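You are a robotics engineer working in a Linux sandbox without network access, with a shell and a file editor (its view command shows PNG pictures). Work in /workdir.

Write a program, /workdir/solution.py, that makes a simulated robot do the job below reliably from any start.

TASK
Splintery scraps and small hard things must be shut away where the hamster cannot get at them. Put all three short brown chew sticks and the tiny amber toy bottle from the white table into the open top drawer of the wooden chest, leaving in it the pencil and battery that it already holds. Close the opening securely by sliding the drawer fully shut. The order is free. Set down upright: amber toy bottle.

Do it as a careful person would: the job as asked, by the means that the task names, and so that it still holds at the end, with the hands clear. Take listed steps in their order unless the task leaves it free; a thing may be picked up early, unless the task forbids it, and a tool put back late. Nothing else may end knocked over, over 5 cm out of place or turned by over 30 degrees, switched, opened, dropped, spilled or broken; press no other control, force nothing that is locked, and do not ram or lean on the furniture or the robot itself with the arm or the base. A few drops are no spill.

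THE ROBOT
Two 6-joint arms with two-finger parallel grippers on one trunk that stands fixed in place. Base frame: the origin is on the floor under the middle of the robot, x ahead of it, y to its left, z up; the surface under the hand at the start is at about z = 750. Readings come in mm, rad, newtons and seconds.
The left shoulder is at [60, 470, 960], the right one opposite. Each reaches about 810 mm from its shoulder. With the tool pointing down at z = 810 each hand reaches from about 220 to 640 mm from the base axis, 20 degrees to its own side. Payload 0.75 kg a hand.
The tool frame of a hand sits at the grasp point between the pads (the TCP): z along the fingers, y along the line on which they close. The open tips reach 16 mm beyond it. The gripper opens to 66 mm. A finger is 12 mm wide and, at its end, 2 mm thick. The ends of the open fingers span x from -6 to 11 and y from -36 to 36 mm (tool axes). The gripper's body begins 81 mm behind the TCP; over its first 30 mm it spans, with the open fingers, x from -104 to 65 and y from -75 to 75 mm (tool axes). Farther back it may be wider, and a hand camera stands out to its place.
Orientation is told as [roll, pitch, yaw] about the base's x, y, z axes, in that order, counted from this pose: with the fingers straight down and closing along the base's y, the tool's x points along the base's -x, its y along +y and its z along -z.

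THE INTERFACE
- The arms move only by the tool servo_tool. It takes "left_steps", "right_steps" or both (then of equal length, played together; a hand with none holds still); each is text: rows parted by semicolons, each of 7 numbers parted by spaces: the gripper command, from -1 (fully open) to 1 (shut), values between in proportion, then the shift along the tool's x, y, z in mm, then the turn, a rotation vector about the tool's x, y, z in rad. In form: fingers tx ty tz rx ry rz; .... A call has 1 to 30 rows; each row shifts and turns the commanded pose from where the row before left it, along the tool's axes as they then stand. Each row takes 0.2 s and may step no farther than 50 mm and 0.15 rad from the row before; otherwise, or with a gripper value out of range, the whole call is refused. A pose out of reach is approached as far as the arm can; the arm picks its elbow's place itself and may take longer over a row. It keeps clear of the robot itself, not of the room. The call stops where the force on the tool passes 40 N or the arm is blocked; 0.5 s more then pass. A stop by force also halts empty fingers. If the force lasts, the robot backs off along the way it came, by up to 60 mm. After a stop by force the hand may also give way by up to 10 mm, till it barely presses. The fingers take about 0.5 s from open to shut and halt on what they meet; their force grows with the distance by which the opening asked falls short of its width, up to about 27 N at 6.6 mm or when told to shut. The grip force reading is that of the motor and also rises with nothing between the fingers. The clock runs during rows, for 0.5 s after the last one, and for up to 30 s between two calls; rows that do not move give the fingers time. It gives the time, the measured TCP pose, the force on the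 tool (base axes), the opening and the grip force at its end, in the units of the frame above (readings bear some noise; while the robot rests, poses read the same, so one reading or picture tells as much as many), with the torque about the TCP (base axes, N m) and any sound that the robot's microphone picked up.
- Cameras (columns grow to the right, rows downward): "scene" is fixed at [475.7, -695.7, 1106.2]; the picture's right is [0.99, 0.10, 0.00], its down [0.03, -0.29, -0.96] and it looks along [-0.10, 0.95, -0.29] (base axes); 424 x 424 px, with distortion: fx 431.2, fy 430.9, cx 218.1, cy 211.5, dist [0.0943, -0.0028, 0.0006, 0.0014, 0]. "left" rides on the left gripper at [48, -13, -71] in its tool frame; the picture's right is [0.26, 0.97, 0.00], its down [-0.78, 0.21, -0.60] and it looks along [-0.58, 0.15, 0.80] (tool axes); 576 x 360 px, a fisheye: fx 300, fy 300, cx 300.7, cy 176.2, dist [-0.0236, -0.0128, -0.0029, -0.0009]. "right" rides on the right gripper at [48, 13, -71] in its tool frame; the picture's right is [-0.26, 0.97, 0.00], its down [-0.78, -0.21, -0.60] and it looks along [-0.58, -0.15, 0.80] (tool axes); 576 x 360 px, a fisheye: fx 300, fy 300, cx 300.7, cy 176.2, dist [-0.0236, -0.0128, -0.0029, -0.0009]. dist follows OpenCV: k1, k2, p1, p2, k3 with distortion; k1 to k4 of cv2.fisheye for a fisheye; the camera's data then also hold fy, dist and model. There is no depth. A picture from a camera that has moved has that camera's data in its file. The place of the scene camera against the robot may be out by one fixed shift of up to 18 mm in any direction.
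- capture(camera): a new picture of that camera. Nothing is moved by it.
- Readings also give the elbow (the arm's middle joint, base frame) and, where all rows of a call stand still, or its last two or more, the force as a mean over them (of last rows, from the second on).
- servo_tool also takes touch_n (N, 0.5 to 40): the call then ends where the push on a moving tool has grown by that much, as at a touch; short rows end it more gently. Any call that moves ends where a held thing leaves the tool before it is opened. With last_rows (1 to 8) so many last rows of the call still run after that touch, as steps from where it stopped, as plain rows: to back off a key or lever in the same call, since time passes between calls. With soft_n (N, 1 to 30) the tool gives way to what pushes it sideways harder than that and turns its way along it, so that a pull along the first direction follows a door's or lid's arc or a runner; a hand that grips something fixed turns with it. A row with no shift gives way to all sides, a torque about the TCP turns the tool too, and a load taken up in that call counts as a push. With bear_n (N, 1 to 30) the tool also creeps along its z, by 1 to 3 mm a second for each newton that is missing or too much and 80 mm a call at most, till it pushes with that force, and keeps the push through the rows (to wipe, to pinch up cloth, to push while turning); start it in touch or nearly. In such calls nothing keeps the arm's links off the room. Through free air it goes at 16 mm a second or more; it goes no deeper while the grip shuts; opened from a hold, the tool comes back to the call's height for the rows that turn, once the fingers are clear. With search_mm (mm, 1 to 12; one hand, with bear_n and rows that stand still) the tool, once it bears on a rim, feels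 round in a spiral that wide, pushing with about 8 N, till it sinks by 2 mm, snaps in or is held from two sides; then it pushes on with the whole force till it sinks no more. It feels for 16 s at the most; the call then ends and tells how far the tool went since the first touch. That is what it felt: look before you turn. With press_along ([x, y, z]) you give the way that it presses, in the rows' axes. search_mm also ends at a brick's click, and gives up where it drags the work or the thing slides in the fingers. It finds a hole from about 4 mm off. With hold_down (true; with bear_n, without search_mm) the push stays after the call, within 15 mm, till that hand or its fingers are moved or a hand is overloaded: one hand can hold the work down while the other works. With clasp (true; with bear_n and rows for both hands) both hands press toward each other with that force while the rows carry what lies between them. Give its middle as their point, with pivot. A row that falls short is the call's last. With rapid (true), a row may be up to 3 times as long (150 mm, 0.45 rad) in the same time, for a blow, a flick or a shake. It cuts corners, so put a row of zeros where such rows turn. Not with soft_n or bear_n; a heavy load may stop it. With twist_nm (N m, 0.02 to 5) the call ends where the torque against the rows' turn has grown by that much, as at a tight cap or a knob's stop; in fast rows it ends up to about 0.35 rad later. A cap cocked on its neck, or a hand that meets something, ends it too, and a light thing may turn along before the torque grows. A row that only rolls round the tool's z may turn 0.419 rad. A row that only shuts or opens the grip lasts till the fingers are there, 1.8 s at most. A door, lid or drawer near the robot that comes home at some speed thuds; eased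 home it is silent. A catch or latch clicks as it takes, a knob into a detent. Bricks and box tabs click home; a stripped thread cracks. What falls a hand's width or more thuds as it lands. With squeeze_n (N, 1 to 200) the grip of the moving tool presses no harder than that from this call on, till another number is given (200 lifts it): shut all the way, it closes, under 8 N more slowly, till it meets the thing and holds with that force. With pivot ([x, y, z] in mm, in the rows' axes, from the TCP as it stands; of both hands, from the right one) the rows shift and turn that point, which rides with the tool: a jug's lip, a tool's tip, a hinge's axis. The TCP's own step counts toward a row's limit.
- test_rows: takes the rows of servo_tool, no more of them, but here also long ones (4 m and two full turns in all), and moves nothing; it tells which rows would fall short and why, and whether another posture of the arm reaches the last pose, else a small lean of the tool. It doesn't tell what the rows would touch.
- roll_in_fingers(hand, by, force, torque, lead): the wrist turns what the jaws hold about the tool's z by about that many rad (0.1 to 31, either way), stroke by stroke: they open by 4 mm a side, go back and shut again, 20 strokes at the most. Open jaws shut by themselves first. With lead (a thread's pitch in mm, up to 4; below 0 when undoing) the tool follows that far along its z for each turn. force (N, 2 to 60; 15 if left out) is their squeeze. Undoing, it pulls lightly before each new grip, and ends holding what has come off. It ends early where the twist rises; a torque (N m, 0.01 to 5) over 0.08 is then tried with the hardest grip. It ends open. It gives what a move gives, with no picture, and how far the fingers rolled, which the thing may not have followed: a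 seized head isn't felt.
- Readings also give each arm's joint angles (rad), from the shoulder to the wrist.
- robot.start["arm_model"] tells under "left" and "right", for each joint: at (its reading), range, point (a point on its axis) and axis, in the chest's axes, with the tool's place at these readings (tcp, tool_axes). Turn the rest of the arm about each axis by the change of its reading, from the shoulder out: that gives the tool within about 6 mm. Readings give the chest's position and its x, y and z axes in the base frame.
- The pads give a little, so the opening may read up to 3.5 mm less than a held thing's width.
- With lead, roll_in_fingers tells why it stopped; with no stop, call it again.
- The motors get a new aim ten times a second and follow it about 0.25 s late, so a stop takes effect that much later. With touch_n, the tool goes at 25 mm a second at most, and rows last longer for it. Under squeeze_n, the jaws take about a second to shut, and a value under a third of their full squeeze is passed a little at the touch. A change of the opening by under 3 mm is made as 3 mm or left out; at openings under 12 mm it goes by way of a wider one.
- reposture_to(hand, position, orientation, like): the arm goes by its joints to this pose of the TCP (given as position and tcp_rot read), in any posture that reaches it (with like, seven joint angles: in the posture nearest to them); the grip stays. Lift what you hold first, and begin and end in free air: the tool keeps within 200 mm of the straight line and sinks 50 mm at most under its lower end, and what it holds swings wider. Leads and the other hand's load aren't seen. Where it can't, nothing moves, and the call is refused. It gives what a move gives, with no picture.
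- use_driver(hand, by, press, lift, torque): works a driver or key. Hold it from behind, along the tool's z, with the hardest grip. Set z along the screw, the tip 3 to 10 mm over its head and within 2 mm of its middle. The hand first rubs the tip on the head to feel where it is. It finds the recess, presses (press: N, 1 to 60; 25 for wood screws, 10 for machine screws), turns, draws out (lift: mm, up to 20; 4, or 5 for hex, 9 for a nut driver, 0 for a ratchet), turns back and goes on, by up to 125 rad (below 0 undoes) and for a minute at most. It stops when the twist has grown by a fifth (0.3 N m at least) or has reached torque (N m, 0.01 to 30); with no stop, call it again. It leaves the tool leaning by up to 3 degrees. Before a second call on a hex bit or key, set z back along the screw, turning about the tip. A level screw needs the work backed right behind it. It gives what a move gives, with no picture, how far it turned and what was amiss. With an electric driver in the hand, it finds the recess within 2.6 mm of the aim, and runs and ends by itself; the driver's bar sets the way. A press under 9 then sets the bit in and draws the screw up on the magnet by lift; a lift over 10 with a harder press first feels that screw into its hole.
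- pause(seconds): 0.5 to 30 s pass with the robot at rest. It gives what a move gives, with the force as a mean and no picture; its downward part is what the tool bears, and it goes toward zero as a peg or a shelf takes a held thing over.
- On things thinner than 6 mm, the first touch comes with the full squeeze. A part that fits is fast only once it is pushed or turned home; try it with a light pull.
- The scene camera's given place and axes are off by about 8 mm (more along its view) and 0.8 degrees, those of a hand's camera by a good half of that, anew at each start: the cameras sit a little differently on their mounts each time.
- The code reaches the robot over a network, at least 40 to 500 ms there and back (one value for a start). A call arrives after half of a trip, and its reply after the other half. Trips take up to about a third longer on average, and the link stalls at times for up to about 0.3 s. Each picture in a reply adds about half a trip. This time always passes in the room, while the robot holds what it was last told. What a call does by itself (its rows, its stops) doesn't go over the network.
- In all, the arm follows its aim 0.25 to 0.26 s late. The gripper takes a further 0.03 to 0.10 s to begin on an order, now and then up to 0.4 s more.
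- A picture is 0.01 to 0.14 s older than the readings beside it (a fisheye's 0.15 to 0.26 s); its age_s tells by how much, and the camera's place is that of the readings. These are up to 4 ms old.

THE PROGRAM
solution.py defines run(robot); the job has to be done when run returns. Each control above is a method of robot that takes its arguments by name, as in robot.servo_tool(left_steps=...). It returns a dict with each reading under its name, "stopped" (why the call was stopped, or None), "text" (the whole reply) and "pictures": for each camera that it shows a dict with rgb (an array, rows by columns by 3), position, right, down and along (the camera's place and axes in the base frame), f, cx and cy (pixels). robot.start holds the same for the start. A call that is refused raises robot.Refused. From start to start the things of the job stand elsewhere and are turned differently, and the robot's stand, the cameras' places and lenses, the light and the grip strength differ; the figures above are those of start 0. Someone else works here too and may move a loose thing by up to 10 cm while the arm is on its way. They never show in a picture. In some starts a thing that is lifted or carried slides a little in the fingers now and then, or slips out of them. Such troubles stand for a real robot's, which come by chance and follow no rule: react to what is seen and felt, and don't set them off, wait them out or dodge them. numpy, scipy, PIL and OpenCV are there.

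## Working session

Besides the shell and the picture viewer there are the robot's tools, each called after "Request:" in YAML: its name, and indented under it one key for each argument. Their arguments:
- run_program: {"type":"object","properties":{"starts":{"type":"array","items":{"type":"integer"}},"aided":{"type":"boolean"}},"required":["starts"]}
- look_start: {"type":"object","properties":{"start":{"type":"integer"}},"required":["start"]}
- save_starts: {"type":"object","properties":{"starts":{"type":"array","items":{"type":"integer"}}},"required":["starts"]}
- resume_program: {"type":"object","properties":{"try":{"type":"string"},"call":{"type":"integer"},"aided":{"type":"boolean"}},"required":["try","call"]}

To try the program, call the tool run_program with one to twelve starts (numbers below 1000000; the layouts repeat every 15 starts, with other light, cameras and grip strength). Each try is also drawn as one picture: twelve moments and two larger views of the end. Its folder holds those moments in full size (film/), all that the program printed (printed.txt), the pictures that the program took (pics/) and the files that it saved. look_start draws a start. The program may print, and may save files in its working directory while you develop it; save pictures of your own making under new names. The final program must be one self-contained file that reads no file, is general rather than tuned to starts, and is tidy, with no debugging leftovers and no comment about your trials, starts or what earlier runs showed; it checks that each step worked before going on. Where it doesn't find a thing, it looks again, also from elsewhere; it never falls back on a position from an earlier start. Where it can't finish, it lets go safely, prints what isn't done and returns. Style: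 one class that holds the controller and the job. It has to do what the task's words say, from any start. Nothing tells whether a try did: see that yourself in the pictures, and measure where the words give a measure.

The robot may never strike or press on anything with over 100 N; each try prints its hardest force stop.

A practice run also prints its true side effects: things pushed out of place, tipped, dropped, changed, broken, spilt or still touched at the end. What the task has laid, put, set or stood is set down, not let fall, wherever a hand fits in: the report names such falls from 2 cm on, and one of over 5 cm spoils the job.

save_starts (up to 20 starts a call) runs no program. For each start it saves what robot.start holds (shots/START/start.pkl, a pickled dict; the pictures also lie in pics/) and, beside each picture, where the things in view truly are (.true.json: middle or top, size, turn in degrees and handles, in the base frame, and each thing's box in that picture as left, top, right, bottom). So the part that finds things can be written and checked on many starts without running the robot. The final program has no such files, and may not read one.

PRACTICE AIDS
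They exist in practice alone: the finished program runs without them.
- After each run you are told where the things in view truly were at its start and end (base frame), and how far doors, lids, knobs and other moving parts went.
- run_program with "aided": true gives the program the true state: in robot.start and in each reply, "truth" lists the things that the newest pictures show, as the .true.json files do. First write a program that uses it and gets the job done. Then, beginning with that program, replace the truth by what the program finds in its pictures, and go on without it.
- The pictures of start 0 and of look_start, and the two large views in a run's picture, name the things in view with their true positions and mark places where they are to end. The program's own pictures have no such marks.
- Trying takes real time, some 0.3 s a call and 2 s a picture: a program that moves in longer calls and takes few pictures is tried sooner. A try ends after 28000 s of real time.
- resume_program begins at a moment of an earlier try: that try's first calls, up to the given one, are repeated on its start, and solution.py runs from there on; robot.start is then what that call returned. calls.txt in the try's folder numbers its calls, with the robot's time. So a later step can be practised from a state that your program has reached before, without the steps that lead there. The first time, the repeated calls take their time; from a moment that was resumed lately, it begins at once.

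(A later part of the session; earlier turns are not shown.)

View /workdir/runs/025_start141/film.png

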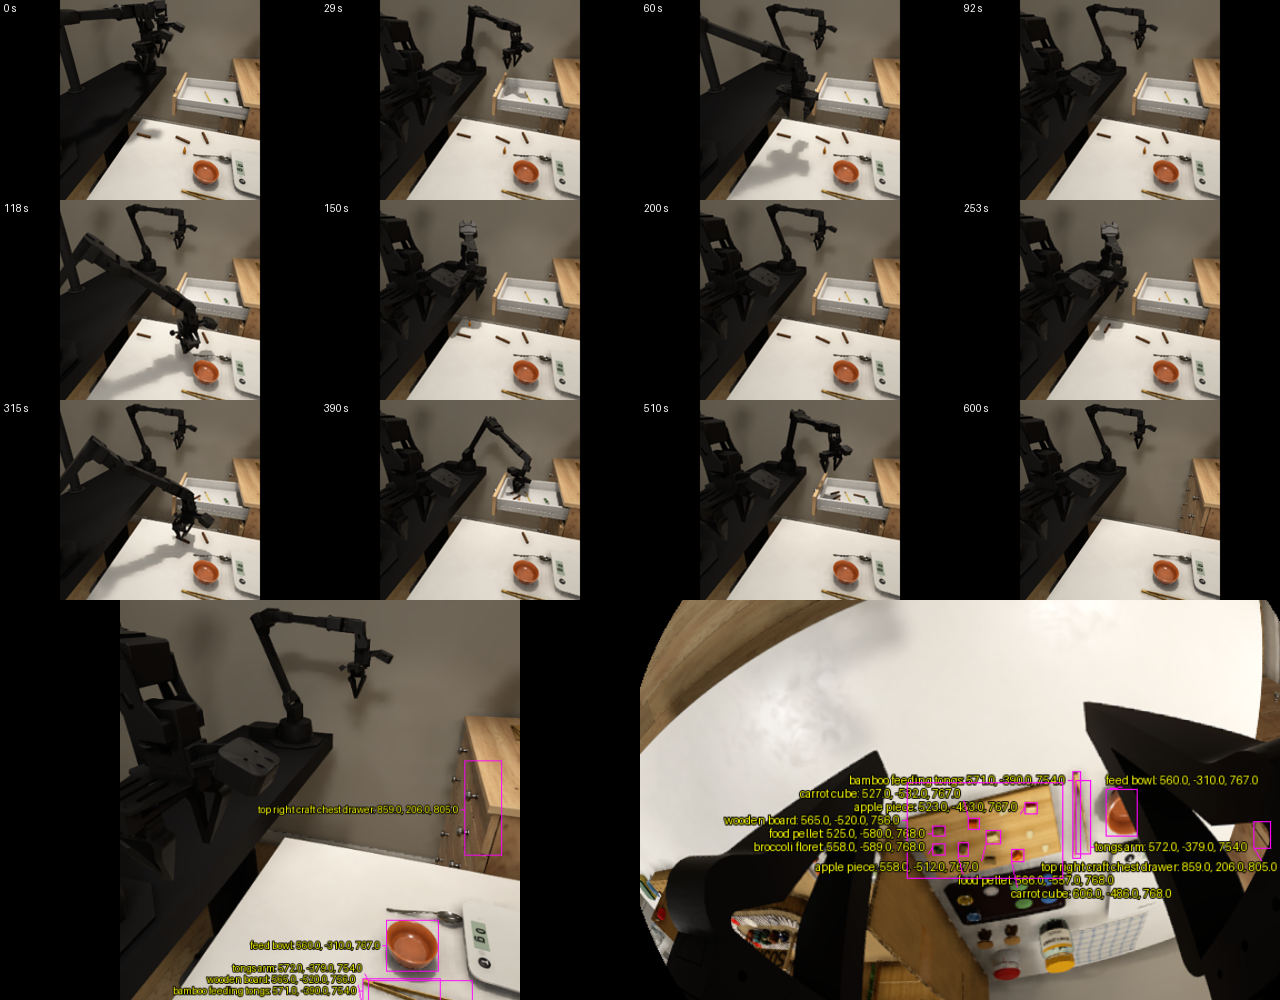

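```bash
cd /workdir && sed -n 420,830p solution.py
```

```text
            flaw=error.mean() + 4 * values[3] ** 2)

    def level_maps(self, view, level):
        """Which cells of a level a view shows, which of them brown and which plain."""
        height = LEVELS[level] + 6
        seen, brown, plain = self.laid_out(view, height, view.brown, view.plain)
        # A line of sight has to go in through the drawer's opening, or to pass the drawer by.
        for passing in (height, PANEL_TOP):
            part = (view.position[2] - passing) / (view.position[2] - height)
            x, y = relative(view.position[:2] + part * (GRID - view.position[:2]), self.drawer.pose).transpose(2, 0, 1)
            if level == "drawer":
                seen &= (x > INSIDE_FRONT) & (x < self.drawer.travel - CHEST_OVERHANG) & (abs(y) < INSIDE_HALF_WIDTH)
            else:
                seen &= (x < -10) | (abs(y) > PANEL_HALF_WIDTH)
        return seen, brown * seen, plain * seen

    def sightings(self, view, level):
        """The sticks and bottles that a view shows on a level."""
        seen, brown, plain = self.level_maps(view, level)
        if seen.sum() < 500:
            return []

        def peaks(core, surround, yaws, least):
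            scores = np.array([mean_along(brown, core, yaw) + mean_along(plain, surround, yaw) - 1 for yaw in yaws])
            best = cv2.GaussianBlur(scores.max(0), (0, 0), 1)
            cells = np.argwhere((best > least) & (best == cv2.dilate(best, np.ones((15, 15)))))
            return [np.r_[GRID[i, j], yaws[scores[:, i, j].argmax()]] for i, j in cells]

        found = []

        def taken(pose):
            return any(abs(relative(pose, other.pose)[1]) < 9
                       and abs(relative(pose, other.pose)[0]) < SHAPES[other.shape].corners[:, 0].max() + 4
                       for other in found)

        def keep_best(trials):
            fits = [fit for fit in (self.fit_shape(view, shape, level, pose) for shape, pose in trials) if fit.sound]
            if fits:
                best = min(fits, key=lambda fit: fit.flaw + 0.12 * (fit.shape == "fallen bottle"))
                if not taken(best.pose):
                    found.append(best)

        surround = outline_of([[-47, -15], [47, -15], [47, 15], [-47, 15]])
        for pose in peaks([[-28, -2, 28, -2], [-28, 2, 28, 2]], surround, np.arange(18) * np.pi / 18, 0.45):
            keep_best([("stick", pose)])
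        glowing = (view.warmth > 0.33) & (view.hue + view.warmth > 0.85)
        amber = self.laid_out(view, LEVELS[level] + 6, glowing)[1] * brown
        for pose in peaks(outline_of(prism([(3, 0)], 6)[:, :2]), outline_of(prism([(22, 0)], 12)[:, :2]), [0.0], 0.5):
            i, j = cell_of(pose)
            blob = np.argwhere(amber[max(i - 11, 0):i + 12, max(j - 11, 0):j + 12] > 0.5) * CELL
            if len(blob) < 12 or taken(pose):
                continue
            way = np.linalg.eigh(np.cov(blob.T))[1][:, 1]
            middle = GRID[max(i - 11, 0), max(j - 11, 0)] + blob.mean(0)
            keep_best([("bottle", pose)] + [("fallen bottle", np.r_[middle, np.arctan2(way[1], way[0]) + turn])
                                            for turn in (0, np.pi)])
        return found

    # Keeping track. The estimate holds both arms' errors, then x, y and yaw of each thing.

    def keep_things(self, keep):
        slots = np.flatnonzero(np.r_[np.ones(24), np.repeat(keep, 3)])
        self.estimate = (self.estimate[0][slots], self.estimate[1][np.ix_(slots, slots)])
        self.things = list(itertools.compress(self.things, keep))
        for thing, pose in zip(self.things, self.estimate[0][24:].reshape(-1, 3)):
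            thing.pose = pose

    def forget(self, thing):
        self.keep_things([other is not thing for other in self.things])

    def recognise(self, view, found):
        """Takes each sighting as a known thing, a new one or a mistake, whichever fits best with the others."""
        errors, known = self.arms[view.hand].errors, len(self.things)
        values = np.concatenate([self.estimate[0]] + [sighting.pose for sighting in found])
        spread = np.r_[np.zeros(24), np.tile([0.3, 0.3, 0.005], known), np.tile([60, 60, 0.5], len(found))]
        spread[errors] = ARM_DRIFT
        covariance = np.pad(self.estimate[1], (0, 3 * len(found))) + np.diag(spread ** 2)
        self.things += found

        def matched(estimate, sighting, k):
            slots = np.arange(3) + 24 + 3 * k
            keys = SHAPES[sighting.shape].keys
            if sighting.shape == "stick" and np.cos(estimate[0][slots[2]] - sighting.pose[2]) < 0:
                keys = keys[::-1]

            def misfit(trial):
                position, axes = self.camera(view, trial)
                points = placed(keys, trial[slots], LEVELS[sighting.level])
                return (project(view.lens, (points - position) @ axes) - sighting.pixels).ravel()

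            return updated(estimate, misfit, np.r_[errors, slots], sighting.noise)

        stories = [(0.0, (values, covariance), [])]
        for new, sighting in enumerate(found, known):
            alike = [k for k, thing in enumerate(self.things[:known])
                     if (thing.shape, thing.level) == (sighting.shape, sighting.level)
                     and np.linalg.norm((thing.pose - sighting.pose)[:2]) < 110]
            longer = []
            for cost, estimate, used in stories:
                longer.append((cost + 45, estimate, used))
                for k in set(alike + [new]) - set(used):
                    better, surprise = matched(estimate, sighting, k)
                    longer.append((cost + surprise + 22 * (k == new), better, used + [k]))
            stories = sorted(longer, key=lambda story: story[0])[:3]
        _, self.estimate, used = stories[0]
        view.things = [self.things[k] for k in used]
        for thing in view.things:
            thing.sighted += 1
        self.keep_things([k < known or k in used for k in range(len(self.things))])

    def map_view(self, view):
        """Enters where a view shows nothing but known things, and tells which are no longer where they were."""
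        view.position, view.axes = self.camera(view, self.estimate[0])
        known = np.zeros(view.open.shape, np.uint8)
        for thing in view.things:
            corners = SHAPES[thing.shape].corners
            corners = placed(corners + 5 * np.sign(corners - corners.mean(0)), thing.pose, LEVELS[thing.level])
            cv2.fillConvexPoly(known, cv2.convexHull(pixels_of(view, corners).astype(np.int32)), 1)
        gone = []
        for level, clear in self.clear.items():
            seen, _, plain = self.level_maps(view, level)
            _, covered, dark = self.laid_out(view, LEVELS[level] + 6, known, view.dark)
            # What was clear and is now dark lies in the hand's shadow.
            clear[seen] = (plain + covered + dark * clear)[seen] > 0.5
            if level == "table":
                x, y = np.moveaxis(relative(GRID, self.drawer.pose), -1, 0)
                clear &= (x > TABLE_FRONT) & (y < TABLE_SIDE)
            for thing in self.things:
                if thing.level == level and not among(thing, view.things):
                    body = cell_of(placed(0.7 * SHAPES[thing.shape].corners, thing.pose))
                    empty = seen[cell_of(thing.pose)] and plain[body].mean() > 0.45
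                    if empty or any(other.kind == thing.kind and np.linalg.norm((other.pose - thing.pose)[:2]) < 25
                                    and other.level == level for other in view.things):
                        gone.append(thing)
        return gone

    def study(self, view):
        """Brings what is known of the things up to date with a view."""
        view.position, view.axes = self.camera(view, self.estimate[0])
        self.recognise(view, [sighting for level in LEVELS for sighting in self.sightings(view, level)])
        for thing in self.map_view(view):
            self.forget(thing)

    def look(self, hand):
        """Takes a picture from where the hand is. Things can be placed only once the drawer is known."""
        view = self.view_of(hand, self.robot.capture(camera=hand)["pictures"][hand])
        if not self.arms[hand].tips_seen:
            self.see_fingertips(view)
        if self.drawer:
            self.study(view)
        return view

    def locate_drawer(self, views):
        """Finds the drawer by the top edges of its front panel and side walls, and how far in the chest begins."""
        slope, tints = [], []
        for view in views:
            view.position, view.axes = self.camera(view, self.estimate[0])
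            seen, plain = self.laid_out(view, PANEL_TOP, view.plain, slant=2.0)
            tints.append(seen * (1 - 2 * plain))
            layers = {}
            for height, brightness in ((RIM_TOP, 1), (PANEL_TOP, 1), (CHEST_TOP - 18, -1)):
                white = brightness * np.log(view.blue + 25) - 3 * view.warmth
                seen, layer = self.laid_out(view, height, white, slant=2.0)
                rise = np.dstack(np.gradient(cv2.GaussianBlur(layer, (0, 0), 0.8)))
                rise /= np.linalg.norm(rise, axis=2, keepdims=True) + 0.06
                layers[height] = rise * cv2.erode(seen.astype(np.uint8), np.ones((5, 5)))[..., None]
            slope.append(layers)
        wood = np.mean(tints, 0)

        def edge(height, yaw, inward, lines, blur):
            way = (about(2, yaw)[:2, :2] @ inward).astype(np.float32)
            layer = np.mean([layers[height] @ way for layers in slope], 0)
            layer = cv2.GaussianBlur(cv2.dilate(layer, np.ones((blur, blur))), (0, 0), 0.8)
            return mean_along(layer, lines, yaw)

        def fit(yaw, blur):
            side = INSIDE_HALF_WIDTH + WALL
            signs = [(mean_along(wood, [9, -side, 9, side], yaw) - mean_along(wood, [32, -140, 32, 140], yaw)) / 2,
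                     edge(PANEL_TOP, yaw, [1, 0], [[x, -side, x, side] for x in (0, PANEL_THICKNESS)], blur),
                     edge(RIM_TOP, yaw, [0, -1], [INSIDE_FRONT, side, 220, side], blur),
                     edge(RIM_TOP, yaw, [0, 1], [INSIDE_FRONT, -side, 220, -side], blur)]
            score = np.prod([np.maximum(sign, 0.01) for sign in signs], 0) ** (1 / 4)
            cell = np.unravel_index(score.argmax(), score.shape)
            return score[cell], np.r_[GRID[cell], yaw]

        def best_fit(yaws, blur):
            return max((fit(yaw, blur) for yaw in yaws), key=lambda pair: pair[0])

        score, pose = best_fit(np.radians(np.arange(-20, 21, 2)), 3)
        pose = best_fit(pose[2] + np.radians(np.arange(-2, 2.1, 0.5)), 1)[1]
        depths = np.arange(200.0, 380.0)
        chest = edge(CHEST_TOP - 18, pose[2], [-1, 0], [0, -120, 0, 120], 1)
        chest = chest[cell_of(placed(np.outer(depths, [1, 0, 0]), pose))]
        return SimpleNamespace(pose=pose, travel=depths[chest.argmax()] + CHEST_OVERHANG, score=score, clicked=False)

    # Moving. A posture is the joints' true angles: their readings with the estimated offsets.

    def offsets(self, hand):
        return self.estimate[0][self.arms[hand].errors[:6]]

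    def posture(self, hand):
        return self.joints_for(hand, *self.read_frame(hand)) + self.offsets(hand)

    def tool(self, hand):
        return self.frame_at(hand, self.posture(hand))

    def send(self, hand, rows, **options):
        """Plays rows of shifts and turns. Where the arm is stopped or falls short, its command stays there too."""
        arm = self.arms[hand]
        grip = 1 - 2 * arm.opening / WIDE
        for first in range(0, len(rows), 30):
            text = ";".join(" ".join(f"{value:.5f}" for value in (grip, *row)) for row in rows[first:first + 30])
            try:
                self.readings = self.robot.servo_tool(**{hand + "_steps": text}, **options)
                stopped = self.readings["stopped"]
            except self.robot.Refused as refusal:
                stopped = f"refused: {refusal}"
            if stopped or "out of reach" in self.readings["text"]:
                arm.ways = arm.ways * (not stopped)
                joints = self.joints_for(hand, *self.read_frame(hand))
                arm.command = self.frame_at(hand, joints + FRICTION_LAG * arm.ways)
                raise Setback(stopped or f"the {hand} arm fell short")

    def set_fingers(self, hand, opening, **options):
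        self.arms[hand].opening = opening
        self.send(hand, np.zeros((1, 6)), **options)
        return self.readings[hand + "_opening"]

    def turn_joints(self, hand, change, speed, take_up=True):
        """Turns the joints by so much; one that reverses is told to take up its lag as well."""
        arm = self.arms[hand]
        moving = np.abs(change) > 0.0015
        ways = np.where(moving & take_up, np.sign(change), arm.ways)
        start = self.joints_for(hand, *arm.command)
        goal = start + change * moving + FRICTION_LAG * (ways - arm.ways)

        def rows_of(count):
            positions, axes = self.frame_at(hand, np.linspace(start, goal, count + 1))
            positions[0], axes[0] = arm.command
            turns = Rotation.from_matrix(transposed(axes[:-1]) @ axes[1:]).as_rotvec()
            return np.c_[np.einsum("ni,nij->nj", np.diff(positions, axis=0), axes[:-1]), turns]

        length = 16 * np.linalg.norm(rows_of(16).reshape(-1, 2, 3) * [[1], [300]], axis=2).max()
        rows = rows_of(int(length / (0.2 * speed)) + 1)
        arm.command, arm.ways = self.frame_at(hand, goal), ways
        self.send(hand, rows)

    def move(self, hand, position, axes, speed, take_up=True):
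        self.turn_joints(hand, self.joints_for(hand, position, axes) - self.posture(hand), speed, take_up)

    def shift(self, hand, way, speed=80, take_up=True):
        position, axes = self.tool(hand)
        self.move(hand, position + way, axes, speed, take_up)

    def travel(self, hand, position, axes):
        """Goes to a pose, over whatever is in the way."""
        self.aim = (hand, position, axes)
        relief = cv2.dilate(self.relief(), disc(35))
        ends = [self.tool(hand), (position, axes)]
        for height in min(end[0][2] for end in ends) + np.arange(0, 300, 10):
            stops = [(np.r_[point[:2], max(point[2], height)], turn) for point, turn in ends]
            path = np.linspace(*(self.joints_for(hand, *stop) for stop in stops), 40)
            points = hand_points(*self.frame_at(hand, path), self.arms[hand].opening)
            if (points[..., 2] > np.maximum(relief[cell_of(points)], LEVELS["table"] + 35) + 22).all():
                break
        if height > ends[0][0][2] + 3:
            self.move(hand, *stops[0], 120)
        self.move(hand, *stops[1], 190)
        if np.linalg.norm(self.tool(hand)[0] - stops[1][0]) > 15:
            self.move(hand, *stops[1], 80)
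        if height > position[2] + 3:
            self.move(hand, position, axes, 120)
        if np.linalg.norm(self.tool(hand)[0] - position) > 30:
            raise Setback(f"the {hand} hand did not get where it was sent")

    def touch_down(self, hand, expected):
        """Lowers the hand in small steps until it bears on something, and eases off; tells the TCP's height.

        Friction alone can hold the arm for some steps, so a halt that comes early has to last longer.
        """
        stalls, height = 0, self.tool(hand)[0][2]
        likely = min(height - 3.5, expected + 5)
        while stalls < (2 if height < likely else 5):
            if height < expected - 15:
                raise Setback("there is nothing under the hand")
            self.shift(hand, -FEELING_STEP * UP, 30)
            before, height = height, self.tool(hand)[0][2]
            stalls = stalls + 1 if before - height < 0.9 else 0
            if stalls and self.readings[hand + "_ft_force"][2] > FIRM_TOUCH:
                break
        self.shift(hand, (FEELING_STEP * stalls - 1) * UP, 30, take_up=False)
        return height

    def lift_off(self, hand):
        """Raises the arm from the shoulder until the hand has just left what it rests on."""
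        rest = self.tool(hand)[0][2]
        for step in [0.012] + [0.0035] * 14:
            self.turn_joints(hand, step * np.eye(6)[1], 30, take_up=False)
            if self.tool(hand)[0][2] > rest + 1.2:
                break
        self.arms[hand].ways[1] = 1

    def park(self, hand):
        position = np.array([300.0, self.arms[hand].shoulder[1], 1030])
        if np.linalg.norm(self.tool(hand)[0] - position) > 40:
            self.travel(hand, position, DOWN)

    def make_way(self, hand):
        self.park(HANDS[1 - HANDS.index(hand)])

    # Planning.

    def relief(self, skip=None):
        """How high the furniture and all things but one stand, on the map."""
        if self.drawer is None:
            return np.full(GRID.shape[:2], CHEST_TOP, np.float32)
        x, y = np.moveaxis(relative(GRID, self.drawer.pose), -1, 0)
        box = (x > 0) & (abs(y) < INSIDE_HALF_WIDTH + WALL)
        parts = [(GRID[..., 0] < STAND_FRONT, STAND_TOP),
                 ((x > -KNOB) & (x < 0) & (abs(y) < KNOB / 2), KNOB_TOP),
                 ((x > 0) & (x < PANEL_THICKNESS) & (abs(y) < PANEL_HALF_WIDTH), PANEL_TOP),
                 (box & ((x < INSIDE_FRONT) | (abs(y) > INSIDE_HALF_WIDTH)), RIM_TOP),
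                 ((x > self.drawer.travel - CHEST_OVERHANG) & (y > -CHEST_HALF_WIDTH), CHEST_TOP)]
        relief = cv2.dilate(np.max([part * np.float32(top) for part, top in parts], 0), disc(8))
        for level, clear in self.clear.items():
            clutter = cv2.morphologyEx(clear.astype(np.uint8), cv2.MORPH_CLOSE, disc(30)) & ~clear
            clutter = cv2.morphologyEx(clutter, cv2.MORPH_OPEN, disc(2))
            relief = np.maximum(relief, clutter * np.float32(LEVELS[level] + 14))
        for thing in self.things:
            if thing is not skip:
                corners = SHAPES[thing.shape].corners * ([2.2, 2.2, 1] if thing.shape == "bottle" else 1)
                cells = np.column_stack(cell_of(placed(corners, thing.pose))[::-1]).astype(np.int32)
                top = LEVELS[thing.level] + corners[:, 2].max()
                relief = np.maximum(relief, cv2.fillConvexPoly(np.zeros_like(relief), cv2.convexHull(cells), top))
        return relief

    @staticmethod
    def with_gaps(relief):
        return np.dstack([cv2.dilate(relief, disc(beside)) + below for beside, below in GAPS])

    def strain(self, hand, position, axes, opening, gaps):
        """What speaks against each of these poses: joints near their ends, things near the hand, past setbacks."""
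        joints = self.joints_for(hand, position, axes) - self.offsets(hand)
        within = ((joints > JOINT_LIMITS[0]) & (joints < JOINT_LIMITS[1])).all(-1)
        points = hand_points(position[within], np.broadcast_to(axes, within.shape + (3, 3))[within],
                             np.broadcast_to(opening, within.shape)[within])
        crowding = (gaps[cell_of(points)] > points[..., 2:]).any(1) @ GAP_COSTS
        cost = np.full(within.shape, np.inf)
        cost[within] = crowding
        for bad_hand, bad_position, bad_axes in self.bad_aims:
            alike = np.sum(axes * bad_axes, (-2, -1)) > 1 + 2 * np.cos(0.2)
            cost += 6 * (bad_hand == hand) * alike * (np.linalg.norm((position - bad_position)[..., :2], axis=-1) < 30)
        return cost + 30 * np.maximum(0.8 - joints[..., 2], 0) ** 2 + joints ** 2 @ [0, 0, 0, 0.3, 0, 0.15]

    def viewpoint(self, hand, target, height, yaw):
        """A pose from which the camera, about so high above a target, sees it between the fingers."""
        mount = self.arms[hand].mount[0]
        turn, pitch, roll, higher = (grid.ravel() for grid in np.meshgrid(
            np.radians(np.arange(-60, 61, 20)), np.radians(np.arange(-20, 36, 5)), np.radians(np.arange(-30, 31, 7.5)),
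            [0, 30, 60, 100]))
        axes = attitude(yaw + turn, pitch, roll)
        ray = axes @ [-0.39, -mount[1] / 100, 0.92]
        position = target + ray * ((height + higher) / ray[:, 2])[:, None] - axes @ mount
        relief = cv2.dilate(np.maximum(self.relief(), LEVELS["table"] + 25), disc(10)) + 12
        cost = self.strain(hand, position, axes, WIDE, self.with_gaps(relief))
        cost += 3 * turn ** 2 + 12 * pitch ** 2 + 14 * roll ** 2 + higher / 25
        best = cost.argmin()
        if cost[best] > GAP_COSTS[0]:
            raise Setback(f"the {hand} hand cannot look there")
        return position[best], axes[best]

    def spots(self, level, shape, relief):
        """Free places on a level, those nearest the left arm first, and what speaks against each, by a thing's yaw."""
        free = (self.clear[level] & (relief == 0)).astype(np.uint8)
        room = cv2.distanceTransform(free, cv2.DIST_L2, 5) * CELL
        spots = GRID[::10, ::10][room[::10, ::10] > 18]
        spots = spots[np.argsort(np.linalg.norm(spots - self.arms["left"].shoulder[:2], axis=1))[:200]]
        body = np.linspace(-1, 1, 5)[:, None, None] * SHAPES[shape].keys[-1, 0] * np.c_[np.cos(YAWS), np.sin(YAWS)]
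        room = room[cell_of(spots[:, None, None] + body)].min(1)
        cramp = np.where(room > 16, 12 * np.maximum(1 - room / (45 if shape == "bottle" else 33), 0) ** 2, np.inf)
        depth = relative(spots, self.drawer.pose)[:, :1] * (level == "drawer")
        return spots, cramp + (depth / 130) ** 2

    def grasps(self, hand, thing, gaps):
        """The ways to take a thing. A stick may be met askew; the fingers turn it as they close."""
        skews = {"stick": np.arange(-45, 46, 7.5), "bottle": np.arange(0, 180, 10), "fallen bottle": [-10, 0, 10]}
        rolls = np.arange(-15, 16, 5) if thing.shape == "stick" else [0]
        flip, pitch, skew, roll = (grid.ravel() for grid in np.meshgrid(
            [0, 1], PITCHES, np.radians(skews[thing.shape]), np.radians(rolls)))
        yaw = thing.pose[2] + np.pi * flip + skew
        skew = skew * (thing.shape != "bottle")
        opening = 25 + (11 + 10 * np.abs(np.sin(skew))) / np.cos(skew)
        axes = attitude(yaw, np.radians(pitch), roll)
        cost = self.strain(hand, resting(thing.pose[:2], thing.level, axes, opening), axes, opening, gaps)
        cost += self.lean_cost(pitch) + 11 * skew ** 2 + 50 * roll ** 2
        return SimpleNamespace(flip=flip, pitch=pitch, yaw=yaw, axes=axes, opening=opening, cost=cost)

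    @staticmethod
    def lean_cost(pitch):
        return (pitch / np.where(pitch > 0, 27, 18)) ** 2

    def plan(self, thing, hands=HANDS):
        """The best next step for a thing: into the drawer, upright, or to where one of these can be done."""
        relief = self.relief(skip=thing)
        gaps = self.with_gaps(relief)
        axes = attitude(YAWS, np.radians(PITCHES)[:, None, None])
        spots, cramp, rests = {}, {}, {}
        for level in LEVELS:
            spots[level], cramp[level] = self.spots(level, thing.shape, relief)
            if level == thing.level == "drawer":
                cramp[level] += 8 * (np.linalg.norm(spots[level] - thing.pose[:2], axis=1, keepdims=True) < 110)
```

```bash
cd /workdir && sed -n 830,1231p solution.py
```

```text
                cramp[level] += 8 * (np.linalg.norm(spots[level] - thing.pose[:2], axis=1, keepdims=True) < 110)
            for hand in HANDS:
                position = resting(spots[level][:, None], level, axes, 36)
                rests[hand, level] = dict(zip(PITCHES, self.strain(hand, position, axes, 36, gaps)))

        def ending(hand, flip, pitch, level, put_pitch, shape, extra=0.0):
            cost = rests[hand, level][put_pitch] + cramp[level] + extra
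            if not np.isfinite(cost).any():
                return []
            spot, yaw = np.unravel_index(cost.argmin(), cost.shape)
            return [SimpleNamespace(hand=hand, flip=flip, pitch=pitch, level=level, shape=shape, cost=cost.min(),
                                    cramped=cost.min() > GAP_COSTS[0],
                                    pose=np.r_[spots[level][spot], YAWS[yaw] - np.pi * flip],
                                    put_axes=attitude(YAWS[yaw], np.radians(put_pitch)))]

        holds = list(itertools.product(HANDS, (0, 1), PITCHES))
        if thing.shape == "fallen bottle":
            steps = [step for hand in HANDS for flip, (pitch, put_pitch) in enumerate(RAISING_PITCHES)
                     for step in ending(hand, flip, pitch, "table", put_pitch, "bottle")]
        else:
            steps = [step for hold in holds for step in ending(*hold, "drawer", hold[2], thing.shape)]
        half_turn = len(YAWS) // 2
        later = np.full(cramp["table"].shape, np.inf)
        for step in steps:
            cost = np.roll(rests[step.hand, "table"][step.pitch], half_turn * step.flip, 1)
            cost = cost.min(1, keepdims=True) if thing.shape == "bottle" else cost
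            later = np.minimum(later, cost + self.lean_cost(step.pitch) + step.cost + RELAY_COST)
        steps += [step for hold in holds for step in ending(
            *hold, "table", hold[2], thing.shape, np.roll(later, half_turn * hold[1], 1))]

        grasps = {hand: self.grasps(hand, thing, gaps) for hand in hands}
        steps = [step for step in steps if step.hand in hands]
        for step in steps:
            ways = grasps[step.hand]
            cost = np.where((ways.flip == step.flip) & (ways.pitch == step.pitch), ways.cost, np.inf)
            step.cost += cost.min()
            way = cost.argmin()
            step.yaw, step.axes, step.opening = ways.yaw[way], ways.axes[way], ways.opening[way]
        best = min(steps, key=lambda step: step.cost, default=None)
        if best is None or not np.isfinite(best.cost):
            raise Setback(f"the {thing.shape} is out of reach")
        return best

    # Finding things.

    def look_at(self, hand, target, height, yaw):
        self.make_way(hand)
        self.travel(hand, *self.viewpoint(hand, target, height, yaw))
        self.arms[hand].opening = WIDE
        self.send(hand, np.zeros((3, 6)))
        return self.look(hand)

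    def look_round(self, hand, spot, level, sights):
        """Looks at a spot from each (height, turn from the shoulder's line) that the hand can get to."""
        x, y = spot - self.arms[hand].shoulder[:2]
        views = []
        for height, turn in sights:
            with suppress(Setback):
                views.append(self.look_at(hand, np.r_[spot, LEVELS[level]], height, np.arctan2(y, x) + turn))
        return views

    def by_drawer(self, x, y, z=0.0):
        return placed([x, y, z], self.drawer.pose)

    def look_over(self, pose, sights):
        """The left hand's views from high above places (x, y, turn) in the frame of a pose."""
        views = []
        for x, y, turn in sights:
            with suppress(Setback):
                views.append(self.look_at("left", placed([x, y, 0], pose, LEVELS["drawer"]), 320, pose[2] + turn))
        if len(views) < 2:
            raise Setback("the left hand cannot look over that place")
        return views

    def find_drawer(self):
        """Looks for the open drawer; returns the views that show where it is."""
        start = np.r_[self.tool("left")[0][:2], 0]
        for aside in (0, -200, 200):
            with suppress(Setback):
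                drawer = self.locate_drawer(self.look_over(start, [(70, aside + y, 0) for y in (140, 40, -60)]))
                for _ in range(2):
                    rough = drawer.pose
                    views = self.look_over(rough, [(85, 20, 0.15), (85, -20, -0.35), (210, 0, -0.25)])
                    drawer = self.locate_drawer(views)
                    if drawer.score > 0.27 and np.linalg.norm((drawer.pose - rough)[:2]) < 30:
                        self.drawer = drawer
                        return views
        raise Setback("the open drawer was not found")

    def search(self, level, at_least, turn=0.0):
        """Looks over a level, from more and more places until all wanted things are known."""
        views = []
        for x, y in SEARCH[level]:
            if len(views) >= at_least and not self.missing(self.things):
                break
            spot = self.by_drawer(x, y)[:2]
            hand = "left" if level == "drawer" or spot[1] > 0 else "right"
            views += self.look_round(hand, spot, level, [(250, turn)])
        return views

    def survey(self):
        """Finds the drawer and the things. Seeing the same things from several sides shows each arm's errors."""
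        drawer_views = self.find_drawer()
        for view in drawer_views:
            self.study(view)
        views = drawer_views + self.search("drawer", 2) + self.search("table", 2)
        for hand in HANDS[::-1]:
            spots = sorted((thing.pose[:2] for thing in self.things),
                           key=lambda spot: np.linalg.norm(spot - self.arms[hand].shoulder[:2]))
            if spots:
                views += self.look_round(hand, np.mean(spots[:3], 0), "table", [(250, -0.7), (210, 0), (250, 0.7)])
        self.drawer = self.locate_drawer(drawer_views)
        for clear in self.clear.values():
            clear[:] = False
        for view in views:
            self.map_view(view)

    def inspect(self, hand, thing, yaw, trusted=True):
        """Looks at a thing from close by; tells whether it is there. A trusted one may be known from earlier views."""
        for height, turn in ((160, 0), (190, 0.5), (220, -0.5)):
            view = self.look_at(hand, np.r_[thing.pose[:2], LEVELS[thing.level]], height, yaw + turn)
            if not among(thing, self.things):
                return False
            if among(thing, view.things):
                return True
        if thing.sighted < 3 or not trusted:
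            self.forget(thing)
        return among(thing, self.things)

    @staticmethod
    def missing(things):
        return [kind for kind, count in WANTED.items() if sum(thing.kind == kind for thing in things) < count]

    def stowed(self):
        return [thing for thing in self.things if thing.level == "drawer" and thing.shape in WANTED]

    # Moving things.

    def holds(self, hand):
        return self.arms[hand].opening == 0 and self.readings[hand + "_opening"] > 4

    def lower(self, hand, position, axes, by_feel, tolerance):
        """Comes down on a position, the last so many mm by feel; tells how far above it the hand comes to rest."""
        self.travel(hand, position + 60 * UP, axes)
        for height in by_feel + np.array([14, 7, 0]):
            self.move(hand, position + height * UP, axes, 60)
            off = self.tool(hand)[0] - position
            if np.hypot(*off[:2]) < tolerance:
                break
        if np.hypot(*off[:2]) > tolerance + 6:
            raise Setback(f"the {hand} hand does not come down where it should")
        if off[2] > by_feel + 3:
            self.shift(hand, (by_feel - off[2]) * UP, 40)
        return self.touch_down(hand, position[2]) - position[2]

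    def straddle(self, thing, step, position):
        """Sets the open fingers down at a position, on either side of a thing."""
        hand = step.hand
        if self.lower(hand, position, step.axes, 10, 1.5 if thing.shape == "bottle" else 2.5) > 9 + 2 * thing.setbacks:
            raise Setback(f"the fingers came down on something beside the {thing.shape}")
        tips = position + np.outer([-1, 1], (step.opening / 2 + 5) * step.axes[:, 1])
        if abs(step.axes[2, 1]) > 0.12:
            # The lower finger of a rolled hand leaves the surface as it closes.
            self.set_fingers(hand, 20)
            self.touch_down(hand, position[2])
        elif thing.shape == "bottle" or thing.setbacks or not self.clear[thing.level][cell_of(tips)].all():
            # A finger that slides along the table may catch on its edge.
            self.lift_off(hand)

    def take(self, thing, step):
        hand = step.hand
        aim = position = resting(thing.pose[:2], thing.level, step.axes, step.opening)
        self.set_fingers(hand, step.opening)
        for _ in range(3):
            self.straddle(thing, step, aim)
            # The narrow fingertips would squirt the bottle out if they met it off its middle.
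            off = (self.tool(hand)[0] - position) * [1, 1, 0]
            if thing.shape != "bottle" or -3.5 < off @ step.axes[:, 0] < 5:
                break
            aim = aim - 0.7 * off
        if not 7 < self.set_fingers(hand, 0, squeeze_n=SQUEEZE) < 16:
            raise Setback(f"the fingers missed the {thing.shape}")
        self.forget(thing)

    def put(self, hand, place, axes):
        """Sets the held thing down at a place (shape, level and pose); returns it as it should now lie."""
        self.shift(hand, 50 * UP)
        self.lower(hand, resting(place.pose[:2], place.level, axes, 11), axes, 18, 4)
        if not self.holds(hand):
            raise Setback(f"the {place.shape} slipped out of the fingers")
        self.set_fingers(hand, 36)
        thing = SimpleNamespace(shape=place.shape, kind=SHAPES[place.shape].kind, level=place.level, pose=place.pose,
                                sighted=1, setbacks=0)
        self.things.append(thing)
        self.estimate = (np.r_[self.estimate[0], thing.pose], block_diag(self.estimate[1], np.diag([10, 10, 0.3]) ** 2))
        return thing

    def let_go(self, hand):
        """Opens the fingers, lowering first what they may still hold, and lifts the hand clear."""
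        if self.holds(hand):
            with suppress(Setback):
                self.touch_down(hand, LEVELS["table"] + TIP)
        self.set_fingers(hand, max(self.arms[hand].opening, 36))
        self.shift(hand, 60 * UP)

    def transfer(self, thing, hands=HANDS):
        """Brings a thing one step on, and looks at how it then lies."""
        step = self.plan(thing, hands)
        sticks = [other for other in self.stowed() if other.kind == "stick"]
        if step.cramped and step.hand == "right" and sticks and self.spare_moves:
            # What the right hand reaches of the drawer is full: the left hand clears the place last taken.
            self.spare_moves -= 1
            return self.transfer(sticks[-1], ["left"])
        hand = step.hand
        if not self.inspect(hand, thing, step.yaw):
            return
        step = self.plan(thing, [hand])
        try:
            self.take(thing, step)
            try:
                thing = self.put(hand, step, step.put_axes)
            except Setback:
                if self.holds(hand):
                    self.put(hand, thing, step.axes)
                raise
        finally:
            self.let_go(hand)
        ahead = -step.put_axes[:, 0]
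        self.inspect(hand, thing, np.arctan2(ahead[1], ahead[0]))

    def confirm(self):
        """Looks once more at everything that should be in the drawer; tells whether it all is."""
        sighted = [thing for view in self.search("drawer", 2) for thing in view.things]
        for thing in self.stowed():
            if not among(thing, sighted):
                self.inspect("left", thing, self.drawer.pose[2], trusted=False)
        return not self.missing(self.stowed())

    def stow(self):
        """Works until all wanted things are in the drawer. The bottle goes first, being easily knocked over."""
        turns, setbacks, searched = 2 * [0.3, -0.4, 0.8, -0.8], 0, False
        for _ in range(40):
            kinds = self.missing(self.stowed())
            waiting = [thing for thing in self.things if thing.kind in kinds and not among(thing, self.stowed())]
            waiting.sort(key=lambda thing: (thing.setbacks // 2, thing.kind != "bottle", thing.sighted < 2,
                                            np.linalg.norm(thing.pose[:2] - self.arms["left"].shoulder[:2])))
            try:
                if not kinds:
                    if self.confirm():
                        return
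                elif self.missing(self.things) and turns and not (waiting and searched):
                    turn, searched = turns.pop(0), True
                    for level in LEVELS:
                        self.search(level, 0, turn)
                elif waiting and setbacks < 12:
                    searched = False
                    self.transfer(waiting[0])
                else:
                    return
            except Setback as setback:
                print("Setback:", setback)
                setbacks += 1
                self.bad_aims.append(self.aim)
                for thing in waiting[:1]:
                    thing.setbacks += 1

    # Shutting the drawer. Friction in a straightening elbow reads as a push and would stop the arm early,
    # so the closed left fingers push in strokes that come from the wrist while the elbow stays as it is.

    def depth_of(self, position, axes):
        """How far the closed hand reaches past the drawer's front."""
        points = hand_points(position, axes, 0.0)
        return np.where(points[..., 2] < PANEL_TOP, relative(points, self.drawer.pose)[..., 0], -np.inf).max(-1)

    def pushing_postures(self, depth):
        """Postures with growing lean in which the hand reaches so far past the drawer's front, beside the knob.

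        Near the chest the hand leans far, to stay clear of its top, and aside, so that the wrist stays bent.
        """
        shoulder, yaw = self.arms["left"].shoulder, self.drawer.pose[2]
        height, lean, aside = (845, 40, 0) if self.drawer.travel > 90 else (805, 60, 0.42)
        tip = self.by_drawer(depth, np.copysign(120, relative(shoulder, self.drawer.pose)[1]), height)
        heading = np.arctan2(*(tip - shoulder)[1::-1])
        heading += np.copysign(aside, yaw - heading)
        axes = about(2, heading) @ about(1, -np.radians(np.arange(-5, lean, 0.1))) @ about(2, yaw - heading) @ DOWN
        position = tip - TIP * axes[..., 2]
        position -= np.outer(self.depth_of(position, axes) - depth, about(2, yaw)[:, 0])
        joints = self.joints_for("left", position, axes)
        joints = joints[(joints[:, 2] < JOINT_LIMITS[1, 2]) & (abs(joints[:, 3]) < 1.7) & (joints[:, 4] > 0.38)]
        if not len(joints):
            raise Setback("the drawer's front is out of reach")
        return joints

    def stroke_path(self, length):
        """Postures, a step apart, from just before the drawer's front on; the elbow's bend stays the same if it can."""
        choices = [self.pushing_postures(depth) for depth in np.arange(-17, length, FEELING_STEP)]
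        bend = choices[-1][-1, 2]
        path = np.array([postures[np.abs(postures[:, 2] - bend).argmin()] for postures in choices])
        path[np.abs(path[:, 2] - bend) < 0.01, 2] = bend
        return path

    def relax_elbow(self, hand):
        """Takes back the lead that an elbow needed to straighten against its friction."""
        if self.arms[hand].ways[2] < 0:
            self.turn_joints(hand, 1.5 * FRICTION_LAG * np.eye(6)[2], 30, take_up=False)
            self.arms[hand].ways[2] = 0

    def push(self, change):
        """Pushes by a turn of the joints and moves the drawer's frame along; tells how far the hand went."""
        before = self.depth_of(*self.tool("left"))
        try:
            self.turn_joints("left", change, 50)
        finally:
            depth = self.depth_of(*self.tool("left"))
            self.drawer.pose[:2] = self.by_drawer(max(depth, 0), 0)[:2]
            self.drawer.travel -= max(depth, 0)
            self.drawer.clicked |= self.drawer.travel < 45 and "click" in self.readings.get("heard", "")
        return depth - before

    def press_home(self, step):
        for _ in range(6):
            if -about(2, self.drawer.pose[2])[:, 0] @ self.readings["left_ft_force"] > FIRM_PUSH:
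                break
            self.push(step)

    def stroke(self, length, by_feel):
        """Pushes the drawer by a length, the last so many mm in small steps; tells whether it met a stop."""
        path = self.stroke_path(length)
        position, axes = self.frame_at("left", path[0])
        if self.depth_of(*self.tool("left")) < -50 or self.tool("left")[0][2] > PANEL_TOP + 20:
            self.travel("left", position - 18 * about(2, self.drawer.pose[2])[:, 0], axes)
        with suppress(Setback):
            self.move("left", position, axes, 80)
        if np.linalg.norm(self.tool("left")[0] - position) > 16:
            self.move("left", position, axes, 40)
        self.relax_elbow("left")
        steps = np.diff(path, axis=0)
        quick = max(len(steps) - int(by_feel / FEELING_STEP), 0)
        stalls = 0
        try:
            for first in range(0, quick, 7):
                self.push(steps[:quick][first:first + 7].sum(0))
            for step in steps[quick:]:
                stalls = stalls + 1 if self.push(step) < 0.9 else 0
                if self.drawer.clicked:
                    self.press_home(step / 2)
                if self.drawer.clicked or stalls >= 4:
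                    return True
        except Setback:
            return True
        return False

    def back_off(self, distance):
        """Draws the left hand back to a distance from the drawer's front."""
        for _ in range(4):
            lacking = distance + self.depth_of(*self.tool("left"))
            if lacking < 0.4 * distance:
                return
            with suppress(Setback):
                self.shift("left", -lacking * about(2, self.drawer.pose[2])[:, 0], 60)

    def shut_drawer(self):
        """Tells whether the drawer has come to a stop at the chest, with a click or time after time."""
        self.make_way("left")
        self.park("left")
        self.set_fingers("left", 0)
        idle = 0
        while idle < 8:
            left, stopped = self.drawer.travel, False
            with suppress(Setback):
                if left > 50:
                    self.stroke((left - 30) / np.ceil((left - 30) / 65), 0)
                else:
                    stopped = self.stroke(max(left, 0) + 14, 34)
            idle = idle + 1 if left - self.drawer.travel < 2 else 0
            if stopped and (self.drawer.clicked or (idle >= 3 and self.drawer.travel < 14)):
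                self.back_off(60)
                return True
            self.back_off(20)
        self.back_off(60)
        return False

    def run(self):
        shut = False
        try:
            self.survey()
            self.stow()
            shut = self.shut_drawer()
        except Setback as setback:
            print("Stopped:", setback)
        for hand in HANDS:
            with suppress(Setback):
                if self.holds(hand):
                    self.let_go(hand)
                self.park(hand)
        undone = [f"a {kind} is not in the drawer as it should be" for kind in self.missing(self.stowed())]
        undone += [] if shut else ["the drawer is not shut"]
        print("Not done: " + "; ".join(undone) if undone else "Done: everything is in the drawer, and it is shut.")


def run(robot):
    Job(robot).run()
```

```bash
cd /workdir && cat src/z_dev.py; cat tools/mk.sh tools/sm.sh; awk '{d=$2-p; p=$2; printf "%s:%s(%.1f) ", $1, substr($4,1,3), d}' runs/025_start141/calls.txt | fold -w 220 | tail -n 14
```

```text
# ---- dev only ----
import pickle, traceback, time
np.set_printoptions(precision=1, suppress=True, linewidth=220)
LOG = []
def say(*a):
    with open('say.txt', 'a') as f: print(*a, file=f)
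class Proxy:
    def __init__(self, robot):
        self.r = robot; self.start = robot.start; self.Refused = robot.Refused; self.n = 0; self.truth = {}
        self.note(robot.start); LOG.append(('start', robot.start, None))
    def note(self, r):
        self.last_truth = r.get('truth') or []
    def __getattr__(self, name):
        def call(**k):
            r = getattr(self.r, name)(**k); self.n += 1; self.note(r)
            LOG.append((name, {a: b for a, b in r.items() if a != 'text' or r.get('stopped')}, k))
            extra = [(a, b) for a, b in r.items() if ('out of reach' in a or 'heard' in a)]
            if extra or r.get('stopped'): say('   !!', self.n, r.get('stopped'), extra)
            return r
        return call
def wrap(name, after):
    f = getattr(Job, name)
    def g(self, *a, **k):
        r = f(self, *a, **k); after(self, r, *a, **k); return r
    setattr(Job, name, g)
def terr(j, t):
    c = [np.array(u['centre'][:2]) for u in j.robot.last_truth if u['name'].endswith(t.kind)]
    return min((t.pose[:2] - x for x in c), key=np.linalg.norm) if c else t.pose[:2]
def T(j): return '#%d t%.0f' % (j.robot.n, j.readings['time'])
wrap('look', lambda j, v, h: say(T(j), 'look', h, j.camera(v, j.estimate[0])[0].round(), *['%s%s%d%s' % (t.shape[0], t.level[0], t.sighted, terr(j, t)) for t in getattr(v, 'things', [])], '/', len(j.things)))
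wrap('locate_drawer', lambda j, d, v: say('drawer', d.pose[:2], np.degrees(d.pose[2]).round(1), d.travel, '%.2f' % d.score))
wrap('plan', lambda j, p, t, hands=None: say('plan', t.shape, t.level, t.pose[:2], '%s>%s pitch %d skew %d roll %d cost %.1f' % (p.hand, p.level, p.pitch, np.degrees((p.yaw - t.pose[2] + np.pi / 2) % np.pi - np.pi / 2), np.degrees(np.arcsin(p.axes[2, 1])), p.cost), p.pose[:2], np.degrees(p.pose[2]).round()))
wrap('move', lambda j, r, h, p, a, s, *x: say('   .', T(j), h[0], p.round(), 'err', j.tool(h)[0] - p, np.degrees(Rotation.from_matrix(j.tool(h)[1] @ a.T).as_rotvec()), 'F', j.readings[h + '_ft_force']))
wrap('lower', lambda j, r, h, p, a, *x: say(T(j), 'touch', h, '%.1f' % r, 'err', j.tool(h)[0] - p, 'F', j.readings[h + '_ft_force']))
wrap('set_fingers', lambda j, r, h, o, **k: say(T(j), 'fingers', h, round(o), r, j.readings[h + '_grip_force']) if o < 25 else 0)
wrap('survey', lambda j, r: say('errors', *[np.degrees(j.offsets(h)) for h in HANDS], [a.tips_seen for a in j.arms.values()]))
def dnow(j): return [t['now'] for t in j.robot.last_truth if t['name'].endswith('right craft chest drawer') and t['name'].startswith('top')]
wrap('stroke', lambda j, r, *a: say(T(j), 'stroke', np.round(a, 1), r, 'left %.1f' % j.drawer.travel, dnow(j), 'F', j.readings['left_ft_force']))
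wrap('push', lambda j, r, *a: say('   .', T(j), 'push %.1f' % r, 'F', j.readings['left_ft_force'], dnow(j)))
_init = Setback.__init__
def _sb(self, m): say('SETBACK', m); _init(self, m)
Setback.__init__ = _sb
def run(robot):
    job = Job(Proxy(robot))
    try: job.run()
    except Exception: say(traceback.format_exc()); print(traceback.format_exc()[-600:])
    say(T(job), 'end', *['%s%s%s' % (t.shape[0], t.level[0], t.pose[:2]) for t in job.things])
    pickle.dump(LOG, open('log.pkl', 'wb'))
#!/bin/bash
# mk.sh [final]
cd /workdir
if [ "$1" = final ]; then cat src/[a-y]_*.py > solution.py; else cat src/*.py > solution.py; fi
python3 -m py_compile solution.py && wc -l solution.py; rm -rf __pycache__
#!/bin/bash
# compact summary of runs: sm.sh 015
for d in /workdir/runs/$1_*; do echo "== $(basename $d) $(grep -E '^errors' $d/say.txt | cut -c7-) | $(grep -E '^drawer' $d/say.txt | tail -1) x$(grep -cE '^drawer' $d/say.txt) looks $(grep -c ' look ' $d/say.txt)"
echo "   touch: $(grep ' touch ' $d/say.txt | awk '{printf "%s%s ", substr($4,1,1), $5}') grips: $(grep -E 'fingers \w+ 0 ' $d/say.txt | awk '{printf "%s ", $6}')"
grep -E -B1 '!!' $d/say.txt | grep -v '^--' | cut -c1-135 | grep -v -B1 -E "None \[\('heard', 'click'\)\]" | grep -v '^--' | awk '/!!.*click/{next} /push/{last=$0; next} {if(last!="" && $0~/!!/)print last; last=""; print}'; grep -E '^SETBACK|Traceback' $d/say.txt | grep -v 'stopped in row' | cut -c1-120; grep stroke $d/say.txt | tail -1; done
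6:ser(1.8) 247:ser(1.6) 248:ser(1.0) 249:ser(3.6) 250:ser(1.0) 251:ser(1.1) 252:ser(1.0) 253:ser(0.7) 254:ser(0.8) 255:ser(0.8) 256:ser(0.7) 257:ser(0.8) 258:ser(0.7) 259:ser(0.8) 260:ser(0.7) 261:ser(0.8) 262:ser(0.9) 2
63:ser(0.8) 264:ser(1.6) 265:ser(0.9) 266:ser(0.9) 267:ser(0.8) 268:ser(1.3) 269:cap(0.1) 270:ser(5.7) 271:ser(5.1) 272:ser(1.1) 273:ser(1.1) 274:cap(0.1) 275:ser(4.7) 276:ser(1.0) 277:ser(1.4) 278:ser(1.0) 279:ser(1.2) 
280:ser(0.9) 281:ser(0.8) 282:ser(0.7) 283:ser(0.8) 284:ser(0.8) 285:ser(0.7) 286:ser(0.8) 287:ser(0.7) 288:ser(2.2) 289:ser(1.6) 290:ser(1.6) 291:ser(3.1) 292:ser(1.2) 293:ser(1.2) 294:ser(0.9) 295:ser(0.8) 296:ser(0.7)
 297:ser(0.8) 298:ser(0.7) 299:ser(0.8) 300:ser(0.7) 301:ser(0.8) 302:ser(0.8) 303:ser(0.7) 304:ser(0.8) 305:ser(0.7) 306:ser(1.0) 307:ser(0.7) 308:ser(1.6) 309:ser(0.9) 310:ser(1.1) 311:ser(1.4) 312:cap(0.0) 313:ser(3.4
) 314:ser(4.3) 315:ser(3.7) 316:ser(1.1) 317:cap(0.1) 318:ser(4.2) 319:ser(1.2) 320:ser(1.4) 321:ser(0.9) 322:ser(0.8) 323:ser(0.7) 324:ser(0.8) 325:ser(0.7) 326:ser(0.8) 327:ser(0.7) 328:ser(2.0) 329:ser(1.6) 330:ser(1.
0) 331:ser(2.3) 332:ser(1.0) 333:ser(1.1) 334:ser(1.0) 335:ser(0.7) 336:ser(0.8) 337:ser(0.8) 338:ser(0.7) 339:ser(0.8) 340:ser(0.7) 341:ser(0.8) 342:ser(0.8) 343:ser(0.7) 344:ser(1.0) 345:ser(0.8) 346:ser(1.5) 347:ser(0
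.9) 348:ser(1.2) 349:ser(0.7) 350:ser(1.4) 351:cap(0.0) 352:ser(5.4) 353:ser(4.8) 354:ser(1.2) 355:ser(1.2) 356:cap(0.0) 357:ser(4.2) 358:ser(1.0) 359:ser(0.9) 360:ser(1.0) 361:ser(1.1) 362:ser(1.0) 363:ser(0.8) 364:ser(
0.7) 365:ser(0.8) 366:ser(0.7) 367:ser(0.8) 368:ser(0.7) 369:ser(2.0) 370:ser(1.5) 371:ser(1.5) 372:ser(3.3) 373:ser(1.0) 374:ser(1.3) 375:ser(1.0) 376:ser(0.7) 377:ser(0.8) 378:ser(0.7) 379:ser(0.8) 380:ser(0.8) 381:ser
(0.7) 382:ser(0.8) 383:ser(0.8) 384:ser(0.7) 385:ser(0.8) 386:ser(0.7) 387:ser(0.8) 388:ser(0.9) 389:ser(0.8) 390:ser(1.7) 391:ser(1.3) 392:ser(1.4) 393:cap(0.0) 394:ser(2.4) 395:ser(1.1) 396:cap(0.1) 397:ser(2.4) 398:se
r(1.2) 399:cap(0.0) 400:ser(4.2) 401:ser(3.2) 402:ser(1.9) 403:ser(1.1) 404:ser(1.0) 405:ser(0.7) 406:ser(1.7) 407:ser(1.1) 408:ser(1.2) 409:ser(1.2) 410:ser(0.9) 411:ser(1.0) 412:ser(1.8) 413:ser(0.8) 414:ser(1.1) 415:s
er(1.2) 416:ser(1.1) 417:ser(1.2) 418:ser(1.0) 419:ser(1.8) 420:ser(0.7) 421:ser(1.2) 422:ser(1.3) 423:ser(1.4) 424:ser(1.1) 425:ser(1.1) 426:ser(2.2) 427:ser(0.7) 428:ser(1.2) 429:ser(1.1) 430:ser(1.2) 431:ser(1.1) 432:
ser(0.8) 433:ser(1.0) 434:ser(2.1) 435:ser(0.7) 436:ser(1.2) 437:ser(1.2) 438:ser(1.1) 439:ser(1.2) 440:ser(1.0) 441:ser(1.1) 442:ser(1.6) 443:ser(0.8) 444:ser(1.3) 445:ser(1.2) 446:ser(1.1) 447:ser(1.2) 448:ser(1.9) 449
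:ser(0.8) 450:ser(1.4) 451:ser(1.3) 452:ser(1.6) 453:ser(0.9) 454:ser(1.0) 455:ser(3.2) 456:ser(0.8) 457:ser(1.4) 458:ser(1.1) 459:ser(0.8) 460:ser(0.7) 461:ser(0.8) 462:ser(0.7) 463:ser(0.8) 464:ser(0.7) 465:ser(1.2) 46
6:ser(1.7) 467:ser(1.0) 468:ser(3.8) 
```

```bash
cd /workdir && tools/mk.sh
```

```text
1281 solution.py
```

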